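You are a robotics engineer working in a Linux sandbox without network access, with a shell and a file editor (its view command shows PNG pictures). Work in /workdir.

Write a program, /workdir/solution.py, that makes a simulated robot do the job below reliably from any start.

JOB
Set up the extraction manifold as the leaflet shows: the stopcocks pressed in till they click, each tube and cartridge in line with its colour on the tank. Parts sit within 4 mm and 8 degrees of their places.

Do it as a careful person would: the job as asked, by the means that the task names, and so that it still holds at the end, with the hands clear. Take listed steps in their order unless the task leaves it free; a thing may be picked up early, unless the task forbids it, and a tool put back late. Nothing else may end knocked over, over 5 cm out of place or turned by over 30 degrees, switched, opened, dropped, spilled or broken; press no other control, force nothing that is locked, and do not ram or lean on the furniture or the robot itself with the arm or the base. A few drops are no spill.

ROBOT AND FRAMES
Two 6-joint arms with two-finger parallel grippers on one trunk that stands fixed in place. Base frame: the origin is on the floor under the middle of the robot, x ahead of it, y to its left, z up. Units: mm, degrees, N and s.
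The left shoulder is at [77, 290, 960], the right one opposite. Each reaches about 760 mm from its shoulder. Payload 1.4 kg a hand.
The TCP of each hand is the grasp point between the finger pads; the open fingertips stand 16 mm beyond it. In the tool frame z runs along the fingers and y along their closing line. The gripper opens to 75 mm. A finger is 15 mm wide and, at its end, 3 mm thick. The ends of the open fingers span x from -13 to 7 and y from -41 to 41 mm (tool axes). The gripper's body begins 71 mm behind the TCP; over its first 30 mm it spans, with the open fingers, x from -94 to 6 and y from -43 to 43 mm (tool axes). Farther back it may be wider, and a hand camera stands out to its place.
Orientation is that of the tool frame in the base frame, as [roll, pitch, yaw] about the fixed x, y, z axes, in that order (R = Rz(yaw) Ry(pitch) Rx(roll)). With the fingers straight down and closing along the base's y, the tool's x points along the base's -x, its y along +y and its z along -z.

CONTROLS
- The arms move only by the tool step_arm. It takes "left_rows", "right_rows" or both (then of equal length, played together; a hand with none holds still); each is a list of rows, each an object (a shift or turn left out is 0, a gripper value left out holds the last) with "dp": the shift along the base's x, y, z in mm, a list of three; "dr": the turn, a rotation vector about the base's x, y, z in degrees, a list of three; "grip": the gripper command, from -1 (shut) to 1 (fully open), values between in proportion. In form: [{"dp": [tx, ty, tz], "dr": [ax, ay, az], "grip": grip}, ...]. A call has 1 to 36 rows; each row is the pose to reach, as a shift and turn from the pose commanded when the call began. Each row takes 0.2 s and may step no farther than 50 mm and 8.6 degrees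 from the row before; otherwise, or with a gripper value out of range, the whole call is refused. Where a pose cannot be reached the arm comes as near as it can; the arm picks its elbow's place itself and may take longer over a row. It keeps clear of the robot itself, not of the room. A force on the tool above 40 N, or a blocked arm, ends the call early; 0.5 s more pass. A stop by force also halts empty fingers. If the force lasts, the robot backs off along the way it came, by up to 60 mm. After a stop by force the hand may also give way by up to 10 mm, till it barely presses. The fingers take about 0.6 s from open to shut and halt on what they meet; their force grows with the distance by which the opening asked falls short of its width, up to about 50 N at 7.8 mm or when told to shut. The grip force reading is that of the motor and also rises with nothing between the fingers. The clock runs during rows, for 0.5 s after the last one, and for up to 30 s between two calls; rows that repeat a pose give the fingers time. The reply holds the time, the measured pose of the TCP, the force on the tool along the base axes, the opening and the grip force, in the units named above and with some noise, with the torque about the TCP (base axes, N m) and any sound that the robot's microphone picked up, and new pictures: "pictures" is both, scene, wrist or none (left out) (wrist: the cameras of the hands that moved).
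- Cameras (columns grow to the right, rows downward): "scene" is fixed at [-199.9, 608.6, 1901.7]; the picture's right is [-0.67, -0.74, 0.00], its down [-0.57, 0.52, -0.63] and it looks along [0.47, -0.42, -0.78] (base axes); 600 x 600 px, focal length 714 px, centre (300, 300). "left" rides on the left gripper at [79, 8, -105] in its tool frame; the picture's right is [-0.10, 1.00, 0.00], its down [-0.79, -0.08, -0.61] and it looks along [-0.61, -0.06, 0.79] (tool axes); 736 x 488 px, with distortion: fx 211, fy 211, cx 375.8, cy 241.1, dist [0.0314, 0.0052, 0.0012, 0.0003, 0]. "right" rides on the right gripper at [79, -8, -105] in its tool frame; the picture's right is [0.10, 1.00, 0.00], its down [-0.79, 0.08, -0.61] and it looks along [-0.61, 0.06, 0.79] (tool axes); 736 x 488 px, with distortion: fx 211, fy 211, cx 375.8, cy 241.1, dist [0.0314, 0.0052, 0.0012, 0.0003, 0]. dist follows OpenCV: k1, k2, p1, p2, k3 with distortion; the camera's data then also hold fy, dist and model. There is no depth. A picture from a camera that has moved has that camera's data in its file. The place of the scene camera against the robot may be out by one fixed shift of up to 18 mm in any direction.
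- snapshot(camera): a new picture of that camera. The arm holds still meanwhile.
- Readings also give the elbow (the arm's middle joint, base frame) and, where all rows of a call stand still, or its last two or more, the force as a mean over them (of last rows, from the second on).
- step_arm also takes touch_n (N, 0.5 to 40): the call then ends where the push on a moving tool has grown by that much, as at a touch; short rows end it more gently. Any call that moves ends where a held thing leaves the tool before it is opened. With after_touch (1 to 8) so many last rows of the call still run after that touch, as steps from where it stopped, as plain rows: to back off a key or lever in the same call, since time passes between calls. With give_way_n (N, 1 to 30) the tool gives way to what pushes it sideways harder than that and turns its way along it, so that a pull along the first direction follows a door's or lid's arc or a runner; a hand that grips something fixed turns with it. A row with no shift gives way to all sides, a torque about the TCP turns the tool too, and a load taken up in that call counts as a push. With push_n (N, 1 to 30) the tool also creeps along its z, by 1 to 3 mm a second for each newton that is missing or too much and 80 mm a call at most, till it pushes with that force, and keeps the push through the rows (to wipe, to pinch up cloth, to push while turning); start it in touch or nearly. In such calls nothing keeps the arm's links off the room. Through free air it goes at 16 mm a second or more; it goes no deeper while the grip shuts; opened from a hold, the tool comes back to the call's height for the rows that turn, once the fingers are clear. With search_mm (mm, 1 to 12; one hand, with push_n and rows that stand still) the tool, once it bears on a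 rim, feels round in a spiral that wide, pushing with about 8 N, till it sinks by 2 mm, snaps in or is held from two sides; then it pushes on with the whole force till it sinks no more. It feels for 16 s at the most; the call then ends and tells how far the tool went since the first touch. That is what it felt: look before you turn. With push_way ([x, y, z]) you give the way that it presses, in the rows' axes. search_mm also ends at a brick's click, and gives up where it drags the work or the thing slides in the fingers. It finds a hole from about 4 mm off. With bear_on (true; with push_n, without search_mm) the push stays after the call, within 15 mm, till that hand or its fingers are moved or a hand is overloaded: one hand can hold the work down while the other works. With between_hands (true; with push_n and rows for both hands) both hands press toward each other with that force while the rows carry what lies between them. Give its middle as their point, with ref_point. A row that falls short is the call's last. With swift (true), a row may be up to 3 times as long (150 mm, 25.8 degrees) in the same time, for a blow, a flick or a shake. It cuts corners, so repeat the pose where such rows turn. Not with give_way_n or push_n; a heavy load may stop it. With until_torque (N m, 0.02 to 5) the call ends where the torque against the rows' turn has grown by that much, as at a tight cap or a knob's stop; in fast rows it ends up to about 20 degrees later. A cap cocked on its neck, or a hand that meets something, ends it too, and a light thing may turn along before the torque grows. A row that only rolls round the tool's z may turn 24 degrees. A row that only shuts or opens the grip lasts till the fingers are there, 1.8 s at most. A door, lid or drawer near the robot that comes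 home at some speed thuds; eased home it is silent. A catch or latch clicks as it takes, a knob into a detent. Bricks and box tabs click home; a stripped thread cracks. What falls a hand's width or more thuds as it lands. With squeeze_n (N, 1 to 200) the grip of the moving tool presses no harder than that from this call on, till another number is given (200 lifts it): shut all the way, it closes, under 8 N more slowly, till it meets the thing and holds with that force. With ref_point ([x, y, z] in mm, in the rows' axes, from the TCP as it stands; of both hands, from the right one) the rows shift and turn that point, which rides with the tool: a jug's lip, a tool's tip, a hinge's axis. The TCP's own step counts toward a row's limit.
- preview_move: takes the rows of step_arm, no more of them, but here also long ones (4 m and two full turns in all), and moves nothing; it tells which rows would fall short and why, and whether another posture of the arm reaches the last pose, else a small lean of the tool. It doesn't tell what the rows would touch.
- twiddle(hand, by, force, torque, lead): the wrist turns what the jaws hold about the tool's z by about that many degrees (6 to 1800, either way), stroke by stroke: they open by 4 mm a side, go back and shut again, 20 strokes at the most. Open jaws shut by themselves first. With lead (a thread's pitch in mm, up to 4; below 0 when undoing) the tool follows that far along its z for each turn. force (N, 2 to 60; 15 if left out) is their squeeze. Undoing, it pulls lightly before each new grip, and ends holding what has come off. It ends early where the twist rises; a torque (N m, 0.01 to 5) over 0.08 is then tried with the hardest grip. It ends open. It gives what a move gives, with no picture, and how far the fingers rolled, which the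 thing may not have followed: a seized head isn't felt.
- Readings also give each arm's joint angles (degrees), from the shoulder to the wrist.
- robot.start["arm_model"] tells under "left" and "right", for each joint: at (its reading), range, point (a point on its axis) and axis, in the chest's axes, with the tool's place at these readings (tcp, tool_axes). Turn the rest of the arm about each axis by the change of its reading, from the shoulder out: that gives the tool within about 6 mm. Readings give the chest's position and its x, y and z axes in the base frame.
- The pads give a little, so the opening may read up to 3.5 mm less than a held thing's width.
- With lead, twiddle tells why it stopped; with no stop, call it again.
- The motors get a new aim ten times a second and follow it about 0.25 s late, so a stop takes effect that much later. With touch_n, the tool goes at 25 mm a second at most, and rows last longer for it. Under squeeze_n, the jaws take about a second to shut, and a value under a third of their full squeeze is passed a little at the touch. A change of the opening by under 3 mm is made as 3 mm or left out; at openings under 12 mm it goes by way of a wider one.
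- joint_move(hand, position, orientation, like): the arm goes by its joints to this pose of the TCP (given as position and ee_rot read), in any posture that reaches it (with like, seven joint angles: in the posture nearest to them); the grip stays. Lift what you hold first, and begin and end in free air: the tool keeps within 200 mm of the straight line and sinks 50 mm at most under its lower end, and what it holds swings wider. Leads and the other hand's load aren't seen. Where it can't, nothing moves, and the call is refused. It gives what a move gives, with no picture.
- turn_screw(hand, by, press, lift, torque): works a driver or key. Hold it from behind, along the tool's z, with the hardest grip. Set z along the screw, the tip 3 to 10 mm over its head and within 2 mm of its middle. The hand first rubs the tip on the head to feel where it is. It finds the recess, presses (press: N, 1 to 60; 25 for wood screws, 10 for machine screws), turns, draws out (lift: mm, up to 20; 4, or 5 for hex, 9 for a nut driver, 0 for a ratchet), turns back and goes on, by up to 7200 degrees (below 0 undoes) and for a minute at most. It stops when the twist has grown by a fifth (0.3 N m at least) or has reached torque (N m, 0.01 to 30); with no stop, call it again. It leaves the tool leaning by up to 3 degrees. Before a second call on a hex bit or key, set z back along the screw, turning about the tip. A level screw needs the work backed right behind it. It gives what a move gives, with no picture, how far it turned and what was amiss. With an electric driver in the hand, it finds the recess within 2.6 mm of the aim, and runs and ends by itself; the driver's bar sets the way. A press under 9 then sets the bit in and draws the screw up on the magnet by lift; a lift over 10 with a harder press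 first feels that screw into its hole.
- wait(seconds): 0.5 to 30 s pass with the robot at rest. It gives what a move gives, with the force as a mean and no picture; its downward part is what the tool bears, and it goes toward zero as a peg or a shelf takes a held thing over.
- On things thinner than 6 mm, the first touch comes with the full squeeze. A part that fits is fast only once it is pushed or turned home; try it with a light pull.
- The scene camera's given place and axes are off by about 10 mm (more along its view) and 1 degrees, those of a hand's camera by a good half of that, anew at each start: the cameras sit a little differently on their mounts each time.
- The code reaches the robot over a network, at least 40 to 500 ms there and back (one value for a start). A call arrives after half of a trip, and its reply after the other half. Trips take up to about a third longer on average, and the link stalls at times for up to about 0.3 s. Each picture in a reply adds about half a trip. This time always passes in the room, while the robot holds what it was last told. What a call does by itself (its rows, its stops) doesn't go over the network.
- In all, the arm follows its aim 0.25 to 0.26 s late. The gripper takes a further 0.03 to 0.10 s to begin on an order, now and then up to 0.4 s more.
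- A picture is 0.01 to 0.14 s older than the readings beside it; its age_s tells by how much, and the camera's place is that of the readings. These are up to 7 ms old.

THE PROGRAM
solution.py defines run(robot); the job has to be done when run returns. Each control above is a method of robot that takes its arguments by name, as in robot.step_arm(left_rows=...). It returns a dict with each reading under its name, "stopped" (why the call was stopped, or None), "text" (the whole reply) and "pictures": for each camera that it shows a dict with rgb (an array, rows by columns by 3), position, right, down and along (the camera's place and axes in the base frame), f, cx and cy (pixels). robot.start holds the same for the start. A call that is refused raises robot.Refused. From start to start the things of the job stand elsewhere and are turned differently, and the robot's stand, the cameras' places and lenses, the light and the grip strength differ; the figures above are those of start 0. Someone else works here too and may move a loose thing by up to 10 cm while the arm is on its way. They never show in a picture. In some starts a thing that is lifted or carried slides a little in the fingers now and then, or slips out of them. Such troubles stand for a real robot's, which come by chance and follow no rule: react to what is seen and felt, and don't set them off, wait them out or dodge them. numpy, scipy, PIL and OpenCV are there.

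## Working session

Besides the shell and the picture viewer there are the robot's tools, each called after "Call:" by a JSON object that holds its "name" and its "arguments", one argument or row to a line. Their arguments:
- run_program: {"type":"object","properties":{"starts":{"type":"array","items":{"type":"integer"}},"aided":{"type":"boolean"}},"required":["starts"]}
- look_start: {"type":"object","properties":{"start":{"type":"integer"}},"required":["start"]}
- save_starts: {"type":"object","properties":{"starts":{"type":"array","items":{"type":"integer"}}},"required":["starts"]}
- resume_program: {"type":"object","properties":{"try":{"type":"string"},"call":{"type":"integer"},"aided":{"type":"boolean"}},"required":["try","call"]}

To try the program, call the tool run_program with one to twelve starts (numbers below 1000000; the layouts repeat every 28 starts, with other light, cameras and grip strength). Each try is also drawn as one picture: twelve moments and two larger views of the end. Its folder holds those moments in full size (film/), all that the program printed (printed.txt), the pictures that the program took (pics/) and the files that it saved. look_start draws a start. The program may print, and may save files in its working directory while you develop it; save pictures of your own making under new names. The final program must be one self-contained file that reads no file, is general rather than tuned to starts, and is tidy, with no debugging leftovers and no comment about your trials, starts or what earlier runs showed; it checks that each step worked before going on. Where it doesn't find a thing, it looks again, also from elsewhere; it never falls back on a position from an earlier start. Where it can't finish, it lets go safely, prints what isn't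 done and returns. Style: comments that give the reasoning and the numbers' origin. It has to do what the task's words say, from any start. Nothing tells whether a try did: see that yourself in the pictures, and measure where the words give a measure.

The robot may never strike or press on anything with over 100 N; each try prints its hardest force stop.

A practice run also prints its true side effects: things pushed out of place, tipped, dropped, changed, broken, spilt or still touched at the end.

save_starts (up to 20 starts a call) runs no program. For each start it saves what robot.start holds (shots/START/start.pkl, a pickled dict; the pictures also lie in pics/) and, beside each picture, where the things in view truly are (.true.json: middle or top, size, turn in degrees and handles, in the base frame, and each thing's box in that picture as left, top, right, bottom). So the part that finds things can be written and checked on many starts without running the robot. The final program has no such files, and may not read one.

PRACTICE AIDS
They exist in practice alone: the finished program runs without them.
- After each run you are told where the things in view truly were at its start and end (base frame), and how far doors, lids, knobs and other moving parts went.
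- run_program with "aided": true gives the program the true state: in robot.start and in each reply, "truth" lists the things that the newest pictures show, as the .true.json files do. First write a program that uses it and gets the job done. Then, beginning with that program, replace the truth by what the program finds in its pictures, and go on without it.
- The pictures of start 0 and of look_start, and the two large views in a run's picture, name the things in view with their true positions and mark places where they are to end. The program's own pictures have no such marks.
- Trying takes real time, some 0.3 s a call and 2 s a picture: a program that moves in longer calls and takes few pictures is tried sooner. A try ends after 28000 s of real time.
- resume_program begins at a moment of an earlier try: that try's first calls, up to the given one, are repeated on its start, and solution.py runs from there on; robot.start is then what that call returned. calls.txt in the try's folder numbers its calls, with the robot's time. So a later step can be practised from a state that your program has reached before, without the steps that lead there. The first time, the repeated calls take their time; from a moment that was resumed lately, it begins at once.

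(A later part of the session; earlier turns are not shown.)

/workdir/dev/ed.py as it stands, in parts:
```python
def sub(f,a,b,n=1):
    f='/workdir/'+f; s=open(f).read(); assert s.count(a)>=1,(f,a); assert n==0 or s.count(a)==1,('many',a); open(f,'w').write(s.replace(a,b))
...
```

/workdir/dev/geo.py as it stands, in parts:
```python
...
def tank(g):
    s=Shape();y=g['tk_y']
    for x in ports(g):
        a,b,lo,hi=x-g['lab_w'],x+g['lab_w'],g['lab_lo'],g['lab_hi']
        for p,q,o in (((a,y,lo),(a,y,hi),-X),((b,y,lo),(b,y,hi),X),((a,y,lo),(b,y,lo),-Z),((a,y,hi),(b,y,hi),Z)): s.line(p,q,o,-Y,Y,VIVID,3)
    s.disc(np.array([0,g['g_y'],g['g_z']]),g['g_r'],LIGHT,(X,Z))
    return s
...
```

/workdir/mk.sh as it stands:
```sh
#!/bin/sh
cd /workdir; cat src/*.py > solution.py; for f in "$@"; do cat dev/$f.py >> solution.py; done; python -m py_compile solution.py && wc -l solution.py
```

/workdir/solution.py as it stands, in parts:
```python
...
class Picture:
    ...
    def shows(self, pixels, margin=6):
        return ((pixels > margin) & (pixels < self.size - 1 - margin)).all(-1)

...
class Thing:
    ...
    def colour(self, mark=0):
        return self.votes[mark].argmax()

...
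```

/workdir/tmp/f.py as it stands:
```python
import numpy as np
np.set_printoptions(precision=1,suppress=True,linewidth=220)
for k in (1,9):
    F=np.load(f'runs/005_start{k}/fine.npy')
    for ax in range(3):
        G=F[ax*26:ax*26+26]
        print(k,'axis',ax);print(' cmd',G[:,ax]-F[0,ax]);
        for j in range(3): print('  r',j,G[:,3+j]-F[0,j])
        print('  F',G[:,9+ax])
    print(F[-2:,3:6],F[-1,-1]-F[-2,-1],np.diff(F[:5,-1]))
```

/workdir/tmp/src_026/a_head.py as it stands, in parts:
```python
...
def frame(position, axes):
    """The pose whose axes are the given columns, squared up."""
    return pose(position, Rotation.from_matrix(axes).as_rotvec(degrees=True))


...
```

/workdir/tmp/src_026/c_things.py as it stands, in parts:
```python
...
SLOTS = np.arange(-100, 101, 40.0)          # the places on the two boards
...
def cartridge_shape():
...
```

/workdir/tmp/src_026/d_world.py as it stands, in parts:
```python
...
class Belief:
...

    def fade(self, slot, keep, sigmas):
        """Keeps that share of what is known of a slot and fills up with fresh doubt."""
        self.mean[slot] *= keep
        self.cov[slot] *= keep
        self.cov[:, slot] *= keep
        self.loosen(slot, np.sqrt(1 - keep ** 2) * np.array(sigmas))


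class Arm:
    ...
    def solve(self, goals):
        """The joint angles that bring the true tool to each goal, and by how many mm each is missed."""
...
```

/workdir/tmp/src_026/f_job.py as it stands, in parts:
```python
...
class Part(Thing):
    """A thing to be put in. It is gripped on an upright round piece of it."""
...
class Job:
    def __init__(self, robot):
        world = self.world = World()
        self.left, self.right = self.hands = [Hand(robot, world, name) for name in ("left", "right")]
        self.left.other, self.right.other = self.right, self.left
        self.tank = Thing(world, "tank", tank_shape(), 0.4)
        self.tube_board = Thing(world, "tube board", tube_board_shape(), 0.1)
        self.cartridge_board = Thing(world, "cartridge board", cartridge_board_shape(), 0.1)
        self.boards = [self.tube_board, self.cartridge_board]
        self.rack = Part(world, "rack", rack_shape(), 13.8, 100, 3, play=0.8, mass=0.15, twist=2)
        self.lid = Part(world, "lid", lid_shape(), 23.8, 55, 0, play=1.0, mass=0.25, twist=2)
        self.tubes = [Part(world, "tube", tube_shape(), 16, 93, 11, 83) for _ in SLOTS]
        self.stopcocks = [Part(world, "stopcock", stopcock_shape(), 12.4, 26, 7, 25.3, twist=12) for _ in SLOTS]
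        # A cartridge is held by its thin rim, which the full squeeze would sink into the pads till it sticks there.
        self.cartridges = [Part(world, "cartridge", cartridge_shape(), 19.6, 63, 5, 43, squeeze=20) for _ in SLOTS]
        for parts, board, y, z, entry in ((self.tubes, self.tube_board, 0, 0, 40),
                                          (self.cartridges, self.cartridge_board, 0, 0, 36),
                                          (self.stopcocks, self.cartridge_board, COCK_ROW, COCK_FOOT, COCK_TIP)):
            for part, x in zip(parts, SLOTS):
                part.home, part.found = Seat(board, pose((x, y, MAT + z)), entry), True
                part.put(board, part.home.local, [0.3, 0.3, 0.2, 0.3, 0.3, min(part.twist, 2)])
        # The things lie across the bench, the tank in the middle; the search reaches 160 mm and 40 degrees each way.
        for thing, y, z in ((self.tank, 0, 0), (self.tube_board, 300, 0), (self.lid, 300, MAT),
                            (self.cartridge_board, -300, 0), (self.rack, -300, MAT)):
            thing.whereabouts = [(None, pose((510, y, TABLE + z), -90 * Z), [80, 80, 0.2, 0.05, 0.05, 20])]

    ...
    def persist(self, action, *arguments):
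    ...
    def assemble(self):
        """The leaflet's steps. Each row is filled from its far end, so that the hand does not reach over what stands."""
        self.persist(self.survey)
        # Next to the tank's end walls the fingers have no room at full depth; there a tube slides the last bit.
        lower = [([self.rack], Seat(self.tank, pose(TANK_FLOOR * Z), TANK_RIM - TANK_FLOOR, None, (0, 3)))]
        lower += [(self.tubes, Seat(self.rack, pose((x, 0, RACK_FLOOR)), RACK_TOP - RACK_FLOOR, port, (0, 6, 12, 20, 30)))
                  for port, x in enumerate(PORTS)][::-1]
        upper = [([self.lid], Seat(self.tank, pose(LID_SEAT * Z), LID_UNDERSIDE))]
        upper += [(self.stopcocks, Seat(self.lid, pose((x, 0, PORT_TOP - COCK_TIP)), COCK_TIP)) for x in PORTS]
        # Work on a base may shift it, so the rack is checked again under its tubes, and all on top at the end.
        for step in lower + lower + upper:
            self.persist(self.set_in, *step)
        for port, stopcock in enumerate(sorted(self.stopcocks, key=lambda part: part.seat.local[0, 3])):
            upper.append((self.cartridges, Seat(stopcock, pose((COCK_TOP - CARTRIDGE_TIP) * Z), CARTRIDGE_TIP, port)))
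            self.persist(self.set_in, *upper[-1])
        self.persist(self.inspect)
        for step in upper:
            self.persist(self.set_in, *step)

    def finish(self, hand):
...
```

```bash
cd /workdir/dev; cat ed.py; cat t19.py; cat sm.sh; ls ../tmp/pa* | head -40; cat > /tmp/e1.py <<'EOF'
from ed import *
sub('src/f_job.py','''        # A cartridge is held by its thin rim, which the full squeeze would sink into the pads till it sticks there.
        self.cartridges = [Part(world, "cartridge", cartridge_shape(), 19.6, 63, 5, 43, squeeze=20) for _ in SLOTS]''',
'''        # A cartridge is held by its thin rim, on the middle of the pads: behind them the rim can catch on a finger.
        self.cartridges = [Part(world, "cartridge", cartridge_shape(), 19.6, 68, 8, 43, squeeze=20) for _ in SLOTS]''')
sub('src/d_world.py','''    def fade(self, slot, keep, sigmas):''','''    def pin(self, indices):
        """Takes these unknowns to be what they are now thought to be."""
        shared = self.cov[indices]
        self.cov -= shared.T @ np.linalg.solve(shared[:, indices] + 0.01 * np.eye(len(indices)), shared)

    def fade(self, slot, keep, sigmas):''')
sub('src/f_job.py','''        self.persist(self.survey)
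''','''        self.persist(self.survey)
        self.persist(self.find_lost)
        # The pictures tell only where things are against each other, so the tank's place and heading set the frame.
        self.world.belief.pin(self.tank.slot.start + np.array([0, 1, 5]))
''')
sub('src/f_job.py','''        self.persist(self.inspect)
        for step in upper:
            self.persist(self.set_in, *step)
''','''        # Mending one thing may upset another, so the last word is a look that finds nothing amiss.
        for _ in range(4):
            self.persist(self.inspect)
            if not any(map(self.flaw, [self.lid] + self.stopcocks + self.cartridges)):
                break
            for step in upper:
                self.persist(self.set_in, *step)
''')
EOF
PYTHONPATH=. python /tmp/e1.py; cd ..; ./mk.sh debug
```

```text
def sub(f,a,b,n=1):
    f='/workdir/'+f; s=open(f).read(); assert s.count(a)>=1,(f,a); assert n==0 or s.count(a)==1,('many',a); open(f,'w').write(s.replace(a,b))
def cut(f,a,b,new):
    """replace from the start of a up to (not including) b"""
    f='/workdir/'+f; s=open(f).read(); i=s.index(a); j=len(s) if b is None else s.index(b,i+1); open(f,'w').write(s[:i]+new+s[j:])
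from lay import *
def sim(n,shift=(0,0,0),show=True):
    job,cols=layout(n,shift); out=[]
    for name,parts in (('tube',job.tubes),('cartridge',job.cartridges)):
        for k,i in enumerate(cols[name]): parts[i].votes[0,k//2]=1
    for k in range(6): job.tank.votes[k,k//2]=1
    job.survey=job.inspect=lambda:None
    def set_in(parts,seat):
        parts=job.candidates(parts,seat)
        if not job.flaw(parts[0]): return
        part,h,g=job.plan(parts,seat); spin=np.eye(4); assert part.goal is seat
        ob=job.world.obstacles(part,*job.hands); P=np.array([part.pose()@spin@g,raised(seat.pose()@g,part.fall)])
        room=clearance(P,h.skin(part.girth+6),ob,7).min(); top=TABLE+TANK_RIM+15
        s=h.slack(np.array([raised(P[0],45),raised(seat.pose()@g,seat.entry+10),raised(P[0],max(0,top-part.pose()[2,3])),raised(seat.pose()@g,max(0,top-seat.pose()[2,3]))]))
        out.append('%s%s%s%d,%d r%.0f s%.0f%s%s'%(part.name[0],(job.world.things.index(part)-9)%6 if part.small else '',h.name[0].upper(),*ht(g),room,s[:2].min(),'/%.0f'%s[2:].min() if s[2:].min()<min(16,s[:2].min()-5) else '',' f%d'%part.fall if part.fall else ''))
        part.put(seat.base,seat.local,[.1]*6); part.clicked=True
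    job.set_in=set_in
    try: job.assemble()
    except Setback as e: out.append('FAIL')
    print('%2d'%n,' | '.join(out[i] for i in (0,1,2,6,8,9,10,13,14,15,16) if i<len(out)),out[-1] if len(out)<20 else '',flush=True)
if __name__=='__main__':
    for n in map(int,sys.argv[1:]): t=time.time(); sim(n)
    print('%.0fs'%(time.time()-t))
#!/bin/sh
# summary of runs
for d in "$@"; do f=/workdir/runs/$d/log.txt; echo "== $d calls $(tail -25 $f | grep -o '^[0-9]*' | tail -1) jumps $(grep -c 'JUMP . scene' $f)/$(grep JUMP $f | grep -vc scene) lowers $(grep -c '\* lower .* [0-9]*[3-9]\.0 ' $f) $(grep '\* release' $f | tail -1 | sed 's/.*release//')"; grep '!!\|Traceback\|Error' $f | cut -c1-150; grep EXTRA $f | grep -v "snap\|click" | sed 's/ step.*EXTRA//' | cut -c1-170| head -8; done
../tmp/pa
1859 solution.py
```

```bash
cd /workdir/dev; export OMP_NUM_THREADS=1 OPENBLAS_NUM_THREADS=1; cat ../tmp/pa | head -30 | cut -c1-260; (python t19.py $(seq 0 13) > ../tmp/pb1 2>&1 &); (python t19.py $(seq 14 27) > ../tmp/pb2 2>&1 &); sleep 500; cat ../tmp/pb1 ../tmp/pb2 | cut -c1-260
```

```text
 0 rR90,50 r4 s32 f3 | t5L0,60 r5 s45 | t2L40,40 r6 s45 f6 | t1L100,40 r2 s100 | s0L50,35 r6 s49 | s1R120,50 r7 s43 | s2R100,50 r7 s48 | s5R100,35 r6 s41 | c2R120,60 r7 s44 | c5R160,65 r7 s36 | c3R160,65 r7 s45 
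 1 rR100,50 r3 s42 f3 | t2L30,45 r3 s42 | t5L80,40 r5 s37/11 | t4L100,40 r2 s98 | s0L50,30 r6 s41 | s1R120,50 r7 s42 | s2R100,50 r7 s43 | s5R100,35 r6 s55 | c2R130,60 r7 s43 | c5R160,65 r7 s51 | c3R160,60 r7 s47 
 2 rR120,45 r3 s-1 f3 | t5L30,45 r3 s42 | t2L80,40 r5 s48 | t1L100,40 r2 s94 | s0L60,30 r6 s43 | s1L70,40 r6 s39 | s4R110,55 r5 s31 | s5R100,40 r6 s43 | c5R140,70 r7 s37 | c2R150,70 r5 s49 | c3R160,70 r6 s51 
 3 rR110,50 r2 s29 f3 | t5L30,45 r3 s46 | t2L90,40 r7 s46 | t1L100,40 r2 s97 | s0L60,30 r6 s53 | s1L70,40 r6 s50 | s2R110,55 r5 s46 | s5R100,35 r6 s44 | c5R140,65 r7 s37 | c2R160,65 r7 s42 | c3R160,60 r7 s41 
 4 rR100,40 r6 s38 | t5L0,55 r7 s43 | t2L40,40 r6 s50 f6 | t1L0,30 r5 s49/12 f12 | s0R110,45 r6 s42 | s1R100,45 r6 s51 | s2R100,40 r6 s47 | s5R90,30 r6 s52 | c2R120,50 r7 s42 | c5R160,55 r6 s38 | c0R160,55 r7 s46 
 5 rR90,45 r5 s36 | t5L0,55 r7 s50 | t2L40,40 r6 s55 f6 | t1L0,25 r6 s52 f12 | s0L50,30 r6 s43 | s2R110,45 r6 s45 | s3R100,45 r6 s53 | s5R90,35 r6 s54 | c5R120,55 r7 s50 | c2R160,65 r7 s52 | c3R160,60 r7 s42 
 6 rR100,55 r2 s23 f3 | t5L30,50 r3 s47 f6 | t2L80,40 r5 s35/10 | t1L100,40 r2 s80 | s0L50,35 r6 s43 | s1L70,50 r6 s42 | s2R110,55 r5 s34 | s5R100,40 r6 s46 | c2R140,70 r7 s40 | c5R160,70 r6 s39 | c3R160,65 r7 s38 
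 7 rR100,50 r3 s27 f3 | t5L30,45 r3 s42 | t2L40,40 r6 s44 f6 | t1L100,40 r2 s98 | s0L50,35 r6 s47 | s1R120,55 r7 s47 | s2R100,55 r7 s49 | s5R90,40 r6 s47 | c2R130,65 r7 s47 | c5R160,70 r6 s44 | c3R160,65 r7 s39 
 8 rR100,50 r3 s29 f3 | t5L30,45 r3 s49 | t2L80,40 r5 s39/14 | t1L100,40 r2 s104 | s0L60,30 r6 s44 | s2R120,55 r7 s48 | s3R110,50 r5 s41 | s1R120,40 r6 s59 | c5R130,65 r7 s48 | c2R160,70 r6 s47 | c3R160,65 r7 s42 
 9 rR160,50 r4 s37 f3 | t5L80,40 r2 s60 | t2L80,35 r7 s46 | t1L100,40 r2 s82 | s0L60,35 r6 s41 | s1R130,60 r5 s44 | s2R120,55 r4 s40 | s5R120,30 r6 s43 | c5R150,70 r7 s44 | c2R160,65 r7 s47 | c3R160,60 r7 s51 
10 rR100,50 r3 s38 f3 | t5L30,45 r3 s50 | t2L80,40 r5 s41/16 | t1L100,40 r2 s92 | s0L50,45 r6 s53 | s1R110,55 r7 s51 | s2R100,50 r7 s40 | s5R100,35 r6 s47 | c2R130,60 r7 s39 | c5R160,65 r7 s43 | c3R160,60 r7 s38 
11 rR110,50 r2 s36 f3 | t5L30,40 r3 s48 | t2L80,35 r7 s54 | t1L100,40 r2 s116 | s0L50,30 r6 s41 | s1R120,55 r7 s40 | s2R110,55 r5 s51 | s5R110,30 r6 s42 | c2R140,65 r7 s44 | c5R160,65 r7 s53 | c3R160,60 r7 s53 
12 rR100,55 r2 s26 f3 | t5L30,45 r3 s42 | t2L80,40 r5 s44 | t1L100,40 r2 s95 | s0L60,30 r6 s45 | s1L70,40 r6 s39 | s5R110,55 r5 s37 | s4R100,40 r6 s45 | c5R130,70 r7 s42 | c2R150,70 r5 s51 | c3R150,65 r5 s50 
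13 rR100,45 r4 s33 | t5L0,55 r7 s53 | t2L50,35 r5 s46 | t1L10,25 r4 s57 f12 | s0L40,35 r6 s42 | s1R110,50 r7 s49 | s2R100,50 r7 s58 | s5R90,35 r6 s51 | c2R130,60 r7 s55 | c5R160,65 r6 s52 | c0R160,60 r7 s44 
86s
14 rR150,50 r2 s47 f3 | t5L30,40 r3 s38/12 | t2L80,35 r7 s58 | t1L100,40 r2 s83 | s0L60,35 r6 s47 | s1L70,50 r6 s50 | s2R130,50 r4 s37 | s5R110,30 r6 s42 | c2R150,70 r7 s49 | c5R160,65 r7 s53 | c3R160,60 r7 s56 
15 rR110,50 r2 s34 f3 | t5L30,50 r3 s43 f6 | t2L80,45 r6 s45 f6 | t1L100,40 r2 s78 | s0L50,35 r6 s47 | s1R120,55 r7 s43 | s2R100,55 r7 s42 | s5R100,35 r6 s40 | c2R130,65 r7 s43 | c5R160,65 r7 s37 | c3R160,65 r7 s50 
16 rR90,50 r4 s30 f3 | t2L0,55 r7 s40 | t5L40,40 r6 s41 f6 | t1L10,25 r4 s55 f12 | s0L40,35 r6 s50 | s1R110,50 r7 s39 | s2R100,50 r7 s47 | s5R80,45 r6 s52 | c2R120,60 r7 s45 | c5R150,70 r5 s52 | c0L0,45 r4 s44 
17 rR110,50 r2 s22 f3 | t5L30,45 r3 s48 | t2L70,35 r6 s40/14 | t1L100,40 r2 s98 | s0L60,40 r6 s52 | s1L70,50 r6 s50 | s2R110,55 r5 s38 | s5R110,35 r6 s44 | c5R140,70 r7 s47 | c2R160,70 r6 s52 | c3R160,65 r7 s53 
18 rR110,50 r2 s32 f3 | t5L30,50 r3 s44 f6 | t2L80,45 r6 s48 f6 | t1L100,40 r2 s79 | s0L60,35 r6 s60 | s1R120,55 r7 s40 | s3R110,55 r5 s52 | s5R110,35 r6 s44 | c5R130,65 r7 s40 | c2R160,65 r7 s36 | c3R160,65 r7 s51 
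19 rR110,45 r4 s37 f3 | t2L30,40 r3 s46 | t5L70,35 r6 s50 | t1L100,40 r2 s118 | s0L50,35 r6 s54 | s1R120,50 r7 s46 | s2R100,50 r7 s44 | s5R100,30 r6 s50 | c2R140,60 r7 s48 | c5R160,60 r7 s50 | c3R160,55 r7 s47 
20 rR170,55 r4 s40 f3 | t2L80,40 r2 s55 | t5L90,40 r7 s59 | t1L100,40 r2 s61 | s0L70,40 r6 s42 | s1L70,40 r6 s40 | s2L70,50 r6 s40 | s5R120,35 r6 s52 | c2L100,65 r6 s46 | c5R160,65 r7 s35 | c3R160,60 r7 s40 
21 rR100,40 r6 s39 | t2L0,55 r7 s45 | t5L40,40 r6 s48 f6 | t1L0,30 r5 s61 f12 | s0R110,45 r6 s46 | s1R110,40 r6 s40 | s2R100,40 r6 s49 | s5R90,30 r6 s48 | c2R120,50 r7 s45 | c5R160,60 r7 s50 | c3R160,55 r7 s39 
22 rR100,50 r3 s32 f3 | t5L30,40 r3 s46 | t2L70,35 r6 s49 | t1L100,40 r2 s92 | s0L50,35 r6 s42 | s1R120,55 r7 s51 | s2R110,50 r5 s43 | s5R100,35 r6 s52 | c5R130,65 r7 s51 | c2R160,65 r7 s49 | c3R160,60 r7 s46 
23 rR100,45 r4 s36 | t5L0,55 r7 s48 | t2L40,40 r6 s55 f6 | t1L0,30 r5 s46/9 f12 | s0L50,40 r6 s52 | s1R110,50 r7 s56 | s2R100,45 r6 s44 | s5R90,35 r6 s46 | c2R120,55 r7 s41 | c5R160,65 r7 s44 | c3R160,65 r7 s51 
24 rR120,45 r3 s36 f3 | t5L20,40 r4 s41/15 | t2L70,30 r6 s41/14 | t1L100,40 r2 s105 | s0L60,40 r6 s49 | s1R120,55 r7 s51 | s2R110,50 r5 s44 | s5R100,30 r6 s47 | c2R140,60 r7 s37 | c5R160,60 r7 s47 | c3R160,55 r7 s46 
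25 rR100,50 r3 s34 f3 | t5L20,40 r4 s36/11 | t2L70,35 r6 s48 | t1L100,40 r2 s88 | s0L60,35 r6 s41 | s2R120,55 r7 s53 | s3R110,50 r5 s45 | s5R100,35 r6 s49 | c5R130,65 r7 s53 | c2R160,65 r7 s45 | c3R160,60 r7 s41 
26 rR100,50 r3 s37 f3 | t5L30,45 r3 s45 | t2L80,40 r5 s38/13 | t1L100,40 r2 s101 | s0L60,40 r6 s50 | s1R120,55 r7 s56 | s2R110,50 r5 s49 | s5R100,35 r6 s47 | c5R130,60 r7 s38 | c2R160,65 r7 s44 | c3R160,60 r7 s38 
27 rR100,55 r2 s40 f3 | t5L30,45 r3 s39/15 | t2L40,40 r6 s41/16 f6 | t1L100,40 r2 s94 | s0L50,25 r6 s41 | s1R120,55 r7 s39 | s5R110,55 r5 s51 | s4R100,40 r6 s48 | c5R130,65 r7 s39 | c2R150,65 r5 s39 | c3R150,65 r5 s52 
82s
 0 rR90,50 r4 s32 f3 | t5L0,60 r5 s45 | t2L40,40 r6 s45 f6 | t1L100,40 r2 s100 | s0L50,35 r6 s49 | s1R120,50 r7 s43 | s2R100,50 r7 s48 | s5R100,35 r6 s41 | c2R120,60 r7 s44 | c5R150,65 r5 s55 | c3R150,60 r5 s47 
 1 rR100,50 r3 s42 f3 | t2L30,45 r3 s42 | t5L80,40 r5 s37/11 | t4L100,40 r2 s98 | s0L50,30 r6 s41 | s1R120,50 r7 s42 | s2R100,50 r7 s43 | s5R100,35 r6 s55 | c2R130,60 r7 s43 | c5R150,60 r5 s48 | c3R160,60 r7 s46 
 2 rR120,45 r3 s-1 f3 | t5L30,45 r3 s42 | t2L80,40 r5 s48 | t1L100,40 r2 s94 | s0L60,30 r6 s43 | s1L70,40 r6 s39 | s4R110,55 r5 s31 | s5R100,40 r6 s43 | c2R140,70 r7 s38 | c5R150,70 r6 s49 | c3R150,65 r5 s49 
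 3 rR110,50 r2 s29 f3 | t5L30,45 r3 s46 | t2L90,40 r7 s46 | t1L100,40 r2 s97 | s0L60,30 r6 s53 | s1L70,40 r6 s50 | s2R110,55 r5 s46 | s5R100,35 r6 s44 | c5R140,65 r7 s37 | c2R160,65 r7 s41 | c3R160,60 r7 s40 
 4 rR100,40 r6 s38 | t5L0,55 r7 s43 | t2L40,40 r6 s50 f6 | t1L0,30 r5 s49/12 f12 | s0R110,45 r6 s42 | s1R100,45 r6 s51 | s2R100,40 r6 s47 | s5R90,30 r6 s52 | c2R120,50 r7 s41 | c5R150,55 r5 s55 | c0R150,50 r5 s45 
 5 rR90,45 r5 s36 | t5L0,55 r7 s50 | t2L40,40 r6 s55 f6 | t1L0,25 r6 s52 f12 | s0L50,30 r6 s43 | s2R110,45 r6 s45 | s3R100,45 r6 s53 | s5R90,35 r6 s54 | c5R120,55 r7 s49 | c2R150,60 r5 s55 | c3R150,55 r5 s44 
14 rR150,50 r2 s47 f3 | t5L30,40 r3 s38/12 | t2L80,35 r7 s58 | t1L100,40 r2 s83 | s0L60,35 r6 s47 | s1L70,50 r6 s50 | s2R130,50 r4 s37 | s5R110,30 r6 s42 | c2R150,70 r7 s50 | c5R160,65 r7 s53 | c3R160,60 r7 s56 
15 rR110,50 r2 s34 f3 | t5L30,50 r3 s43 f6 | t2L80,45 r6 s45 f6 | t1L100,40 r2 s78 | s0L50,35 r6 s47 | s1R120,55 r7 s43 | s2R100,55 r7 s42 | s5R100,35 r6 s40 | c2R130,65 r7 s44 | c5R150,65 r5 s51 | c3R150,60 r5 s47 
16 rR90,50 r4 s30 f3 | t2L0,55 r7 s40 | t5L40,40 r6 s41 f6 | t1L10,25 r4 s55 f12 | s0L40,35 r6 s50 | s1R110,50 r7 s39 | s2R100,50 r7 s47 | s5R80,45 r6 s52 | c2R120,60 r7 s45 | c5R100,60 r4 s51 | c0L0,45 r6 s41 
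17 rR110,50 r2 s22 f3 | t5L30,45 r3 s48 | t2L70,35 r6 s40/14 | t1L100,40 r2 s98 | s0L60,40 r6 s52 | s1L70,50 r6 s50 | s2R110,55 r5 s38 | s5R110,35 r6 s44 | c5R140,70 r7 s47 | c2R150,65 r5 s46 | c3R150,60 r5 s45 
18 rR110,50 r2 s32 f3 | t5L30,50 r3 s44 f6 | t2L80,45 r6 s48 f6 | t1L100,40 r2 s79 | s0L60,35 r6 s60 | s1R120,55 r7 s40 | s3R110,55 r5 s52 | s5R110,35 r6 s44 | c5R130,65 r7 s41 | c2R150,65 r5 s50 | c3R150,60 r5 s47 
19 rR110,45 r4 s37 f3 | t2L30,40 r3 s46 | t5L70,35 r6 s50 | t1L100,40 r2 s118 | s0L50,35 r6 s54 | s1R120,50 r7 s46 | s2R100,50 r7 s44 | s5R100,30 r6 s50 | c2R140,60 r7 s48 | c5R160,60 r7 s49 | c3R160,55 r7 s46 
```

```bash
cd /workdir; pkill -f t19.py; cat > /tmp/doc.txt <<'EOF'
"""Sets up the extraction manifold as its leaflet shows.

The order is the leaflet's: the rack into the tank, six tubes into the rack, the lid on, six stopcocks pressed into the
lid till they click, their handles to the front, and six cartridges on top. Each tube and cartridge goes in line with
the label of its colour.

The arms' readings are off by far more than the holes forgive, so nothing is done blind. One Kalman filter holds the
poses of all things and the errors of both arms, and learns them by fitting the things' outlines to the pictures of the
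hand cameras. One hand carries a part while the other watches it from the side. Each step is checked, and what has
slipped, fallen or been moved is looked for and taken up again.

Units are mm, degrees and N. A pose is a 4 x 4 matrix, in the base frame unless it is said to be on something.
"""
EOF
cat /tmp/doc.txt src/a_head.py > /tmp/a && mv /tmp/a src/a_head.py; ./mk.sh; awk 'length>125{print FILENAME": "FNR": "length}' src/*.py; python -m pyflakes solution.py 2>&1 | head; cat dev/debug.py
```

```text
1777 solution.py
src/c_things.py: 21: 129
src/d_world.py: 75: 127
src/d_world.py: 261: 129
src/d_world.py: 383: 128
src/d_world.py: 513: 129
src/f_job.py: 215: 130
src/f_job.py: 241: 127
src/f_job.py: 245: 130
src/f_job.py: 424: 127
python3.13: No module named pyflakes


# ======== development hooks
import pickle, time, os, traceback, builtins
np.set_printoptions(precision=1, suppress=True, linewidth=200)
_LOG = open("log.txt", "w"); _N = [0]; _T0 = time.time()
def _p(*w):
    builtins.print(_N[0], *[np.round(x, 1) if isinstance(x, (float, np.floating)) else x for x in w], file=_LOG, flush=True)
def print(*w):
    builtins.print(_N[0], *w); _p("!!", *w)
class _Robot:
    def __init__(s, r): s.r = r; s.start = r.start; s.Refused = r.Refused; s.truth = None; s.calls = []
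    def __getattr__(s, n):
        def call(**k):
            rep = getattr(s.r, n)(**k); _N[0] += 1
            if rep.get("truth"): s.truth = rep["truth"]
            extra = {a: b for a, b in rep.items() if not a.startswith(("left_", "right_", "chest", "left joints", "right joints", "stops so", "stopped in")) and a not in ("text", "pictures", "truth", "time_s", "taken") and b}
            if "pictures" not in k or extra:
                h = "left" if "left_rows" in k else "right"; rows = k.get(h + "_rows", [{"dp": [0], "dr": [0]}])
                _p("   ", n[:4], h[0], len(rows), np.array(rows[-1]["dp"]), np.array(rows[-1]["dr"]), {a: b for a, b in k.items() if "rows" not in a} or "", "->", rep[h + "_position"], "F", rep[h + "_force"], "w", rep[h + "_width"], rep[h + "_finger_force"], ("EXTRA", extra) if extra else "")
            s.calls.append((n, k, {a: b for a, b in rep.items() if a != "pictures"}))
            return rep
        return call
def _draw(W, arm, pic, k=2):
    im = cv2.resize((pic.rgb * 0.9).clip(0, 255).astype(np.uint8), None, fx=k, fy=k, interpolation=cv2.INTER_CUBIC)
    for p in W.outlines(arm.camera()[0], pic, [t for t in W.things if t.known()])[2]:
        cv2.circle(im, tuple(int(round(a)) for a in (p + .5) * k - .5), 1, (255, 0, 255), -1)
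    return im[::-1, ::-1, ::-1]
_PLAIN = (int, float, bool, str, np.ndarray, np.floating, np.integer, np.bool_, tuple, type(None))
def _state(W):
    ix = lambda p: None if p is None else W.things.index(p) if isinstance(p, Thing) else p.name
    return dict(mean=W.belief.mean.copy(), cov=W.belief.cov[np.triu_indices(len(W.belief.cov))],
                things=[(ix(t.parent), {k: (v.copy() if isinstance(v, np.ndarray) else v) for k, v in vars(t).items() if k in ("local", "found", "votes", "lying", "clicked", "fall")}) for t in W.things],
                seats=[{k: (ix(getattr(t, k).base), getattr(t, k).local, getattr(t, k).entry) for k in ("home", "seat", "goal") if getattr(t, k, None)} for t in W.things],
                where=[[(ix(p), l, s) for p, l, s in t.whereabouts] for t in W.things],
                arms={t.parent.name: {k: getattr(t.parent, k, None) for k in ("reading", "angles", "width", "load", "greys", "lens", "calibrated", "force")} for t in W.things if t.name == "fingers"})
_picture = Hand.picture
def _picture2(self):
    pic = _picture(self)
    if DEBUG_STATE: st = _state(self.world); st["arm"] = self.name; pickle.dump(st, open("s%04d.pkl" % _N[0], "wb"))
    self._before = self.pose(); self._pic = pic; self._n = _N[0]
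    return pic
Hand.picture = _picture2
_look = Hand.look
def _look2(self, *a, **k):
    held = self.other.held or self.held
    h0 = held and inverse(held.parent.pose()) @ held.pose()
    raw = {}; absorb = self.world.absorb
    self.world.absorb = lambda *a, **k: (raw.update(absorb(*a, **k)), dict(raw))[1]
    try: shares = _look(self, *a, **k); pic = self._pic
    finally: del self.world.absorb
    by = {}
    for t, v in raw.items(): by.setdefault(t.name[:5] + ("B" if "board" in t.name else "") + ("*" if t is held else ""), []).append(v)
    _p("  look", self.name[0], "jump", difference(self.pose(), self._before)[:3], " ".join("%s %.2f" % (n, np.median(v)) for n, v in by.items()))
    if DEBUG_PICS: cv2.imwrite("v%04d.jpg" % _N[0], _draw(self.world, self, pic), [cv2.IMWRITE_JPEG_QUALITY, 75])
    return shares
Hand.look = _look2
def _wrap(cls, name, tell):
    f = getattr(cls, name)
    def g(self, *a, **k):
        r = f(self, *a, **k); _p("*", name, *tell(self, r, *a)); return r
    setattr(cls, name, g)
def _ht(T): return int(round(heading_of(T[:3, 2]))), int(round(np.degrees(np.arccos(-T[2, 2]))))
def _room(job, r, part, seat):
    ob = job.world.obstacles(part, *job.hands); sk = r[0].skin(part.girth + 6)
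    return clearance(np.array([part.pose() @ r[1], raised(seat.pose() @ r[1], part.fall)]), sk, ob, 8)
_follow = World.follow
def _follow2(self, part, arms):
    g = pose(part.height * Z); T0 = inverse(part.parent.pose()) @ part.pose() @ g; n = []; fit = self.fit
    self.fit = lambda *a: (n.append(fit(*a)), n[-1])[1]
    try: _follow(self, part, arms)
    finally: del self.fit
    d = difference(inverse(part.parent.pose()) @ part.pose() @ g, T0)
    _p("  JUMP held" if norm(d[:3]) > 2 or norm(d[3:]) > 2.5 else "  follow", part.name, [tuple(int(v) for v in t.get(part, (0, 0))) for _, t in n[:len(arms)]], d)
    if DEBUG_PICS:
        for arm in arms: cv2.imwrite("v%04d.jpg" % arm._n, _draw(self, arm, arm.last), [cv2.IMWRITE_JPEG_QUALITY, 75])
World.follow = _follow2
_wrap(World, "search", lambda s, r, arm, pic, t, *a: (arm.name[0], t.name, r, t.pose()[:3, 3], heading_of(t.pose()[:3, 0])))
_wrap(Job, "plan", lambda s, r, parts, seat: (r[0].name, s.world.things.index(r[0]), r[1].name, _ht(r[2]), "seat" if r[0].goal is seat else ("turned", int(turn_of(inverse(seat.local) @ r[0].goal.local)[2])) if r[0].goal.base else ("lay", r[0].goal.local[:3, 3], int(heading_of(r[0].goal.local[:3, 2]))), "fall", r[0].fall, "room", _room(s, r[1:], r[0], r[0].goal), "slack", r[1].slack(np.array([r[0].pose() @ r[2], raised(r[0].goal.pose() @ r[2], seat.entry + 10)]))))
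_wrap(Hunt, "best", lambda s, r: (len(s.views), r is not None and (r[:3, 3], r[:3, 2].round(2).tolist(), r[:3, 1].round(2).tolist())))
_wrap(Job, "watch", lambda s, r, hand, *a: (hand.name, hand.pose()[:3, 3], _ht(hand.pose())))
_wrap(Job, "pick", lambda s, r, hand, part, grasp: (part.name, hand.width, difference(part.pose() @ grasp, hand.pose())))
_wrap(Job, "lower", lambda s, r, hand, T, entry, end, *a: (hand.held.name, float(end), difference(hand.held.pose(), T), hand.force))
_wrap(Hand, "press", lambda s, r, most: (s.held.clicked if most > 20 else "feel", max(c[2][s.name + "_force"][2] for c in s.robot.calls[-4:]), s.force))
def _off(s, part): return difference(part.pose(), part.seat.pose()) if part.seat and part.parent is part.seat.base else ""
_wrap(Job, "release", lambda s, r, hand, seat: ("lid", _off(s, s.lid), "rack", _off(s, s.rack), "real %.0f cpu %.0f" % (time.time() - _T0, time.process_time())))
_wrap(Job, "report", lambda s, r: ["\n     %s %s %s" % (p.name, p.pose()[:3, 3], _off(s, p)) for p in s.world.things if isinstance(p, Part)])
DEBUG_PICS = DEBUG_STATE = True
_run = run
def run(robot):
    r = _Robot(robot)
    try: _run(r)
    except Exception: _p(traceback.format_exc()); builtins.print(traceback.format_exc()[-400:])
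    finally:
        pickle.dump(({k: v for k, v in robot.start.items()}, r.calls), open("calls.pkl", "wb")); builtins.print("real %.0f" % (time.time() - _T0))
```

```bash
cd /workdir; df -h . | tail -1; du -sh runs; ./mk.sh debug; cp -r src tmp/src_028
```

```text
/dev/vda        252G   14G   68G  17% /
12G	runs
1872 solution.py
```

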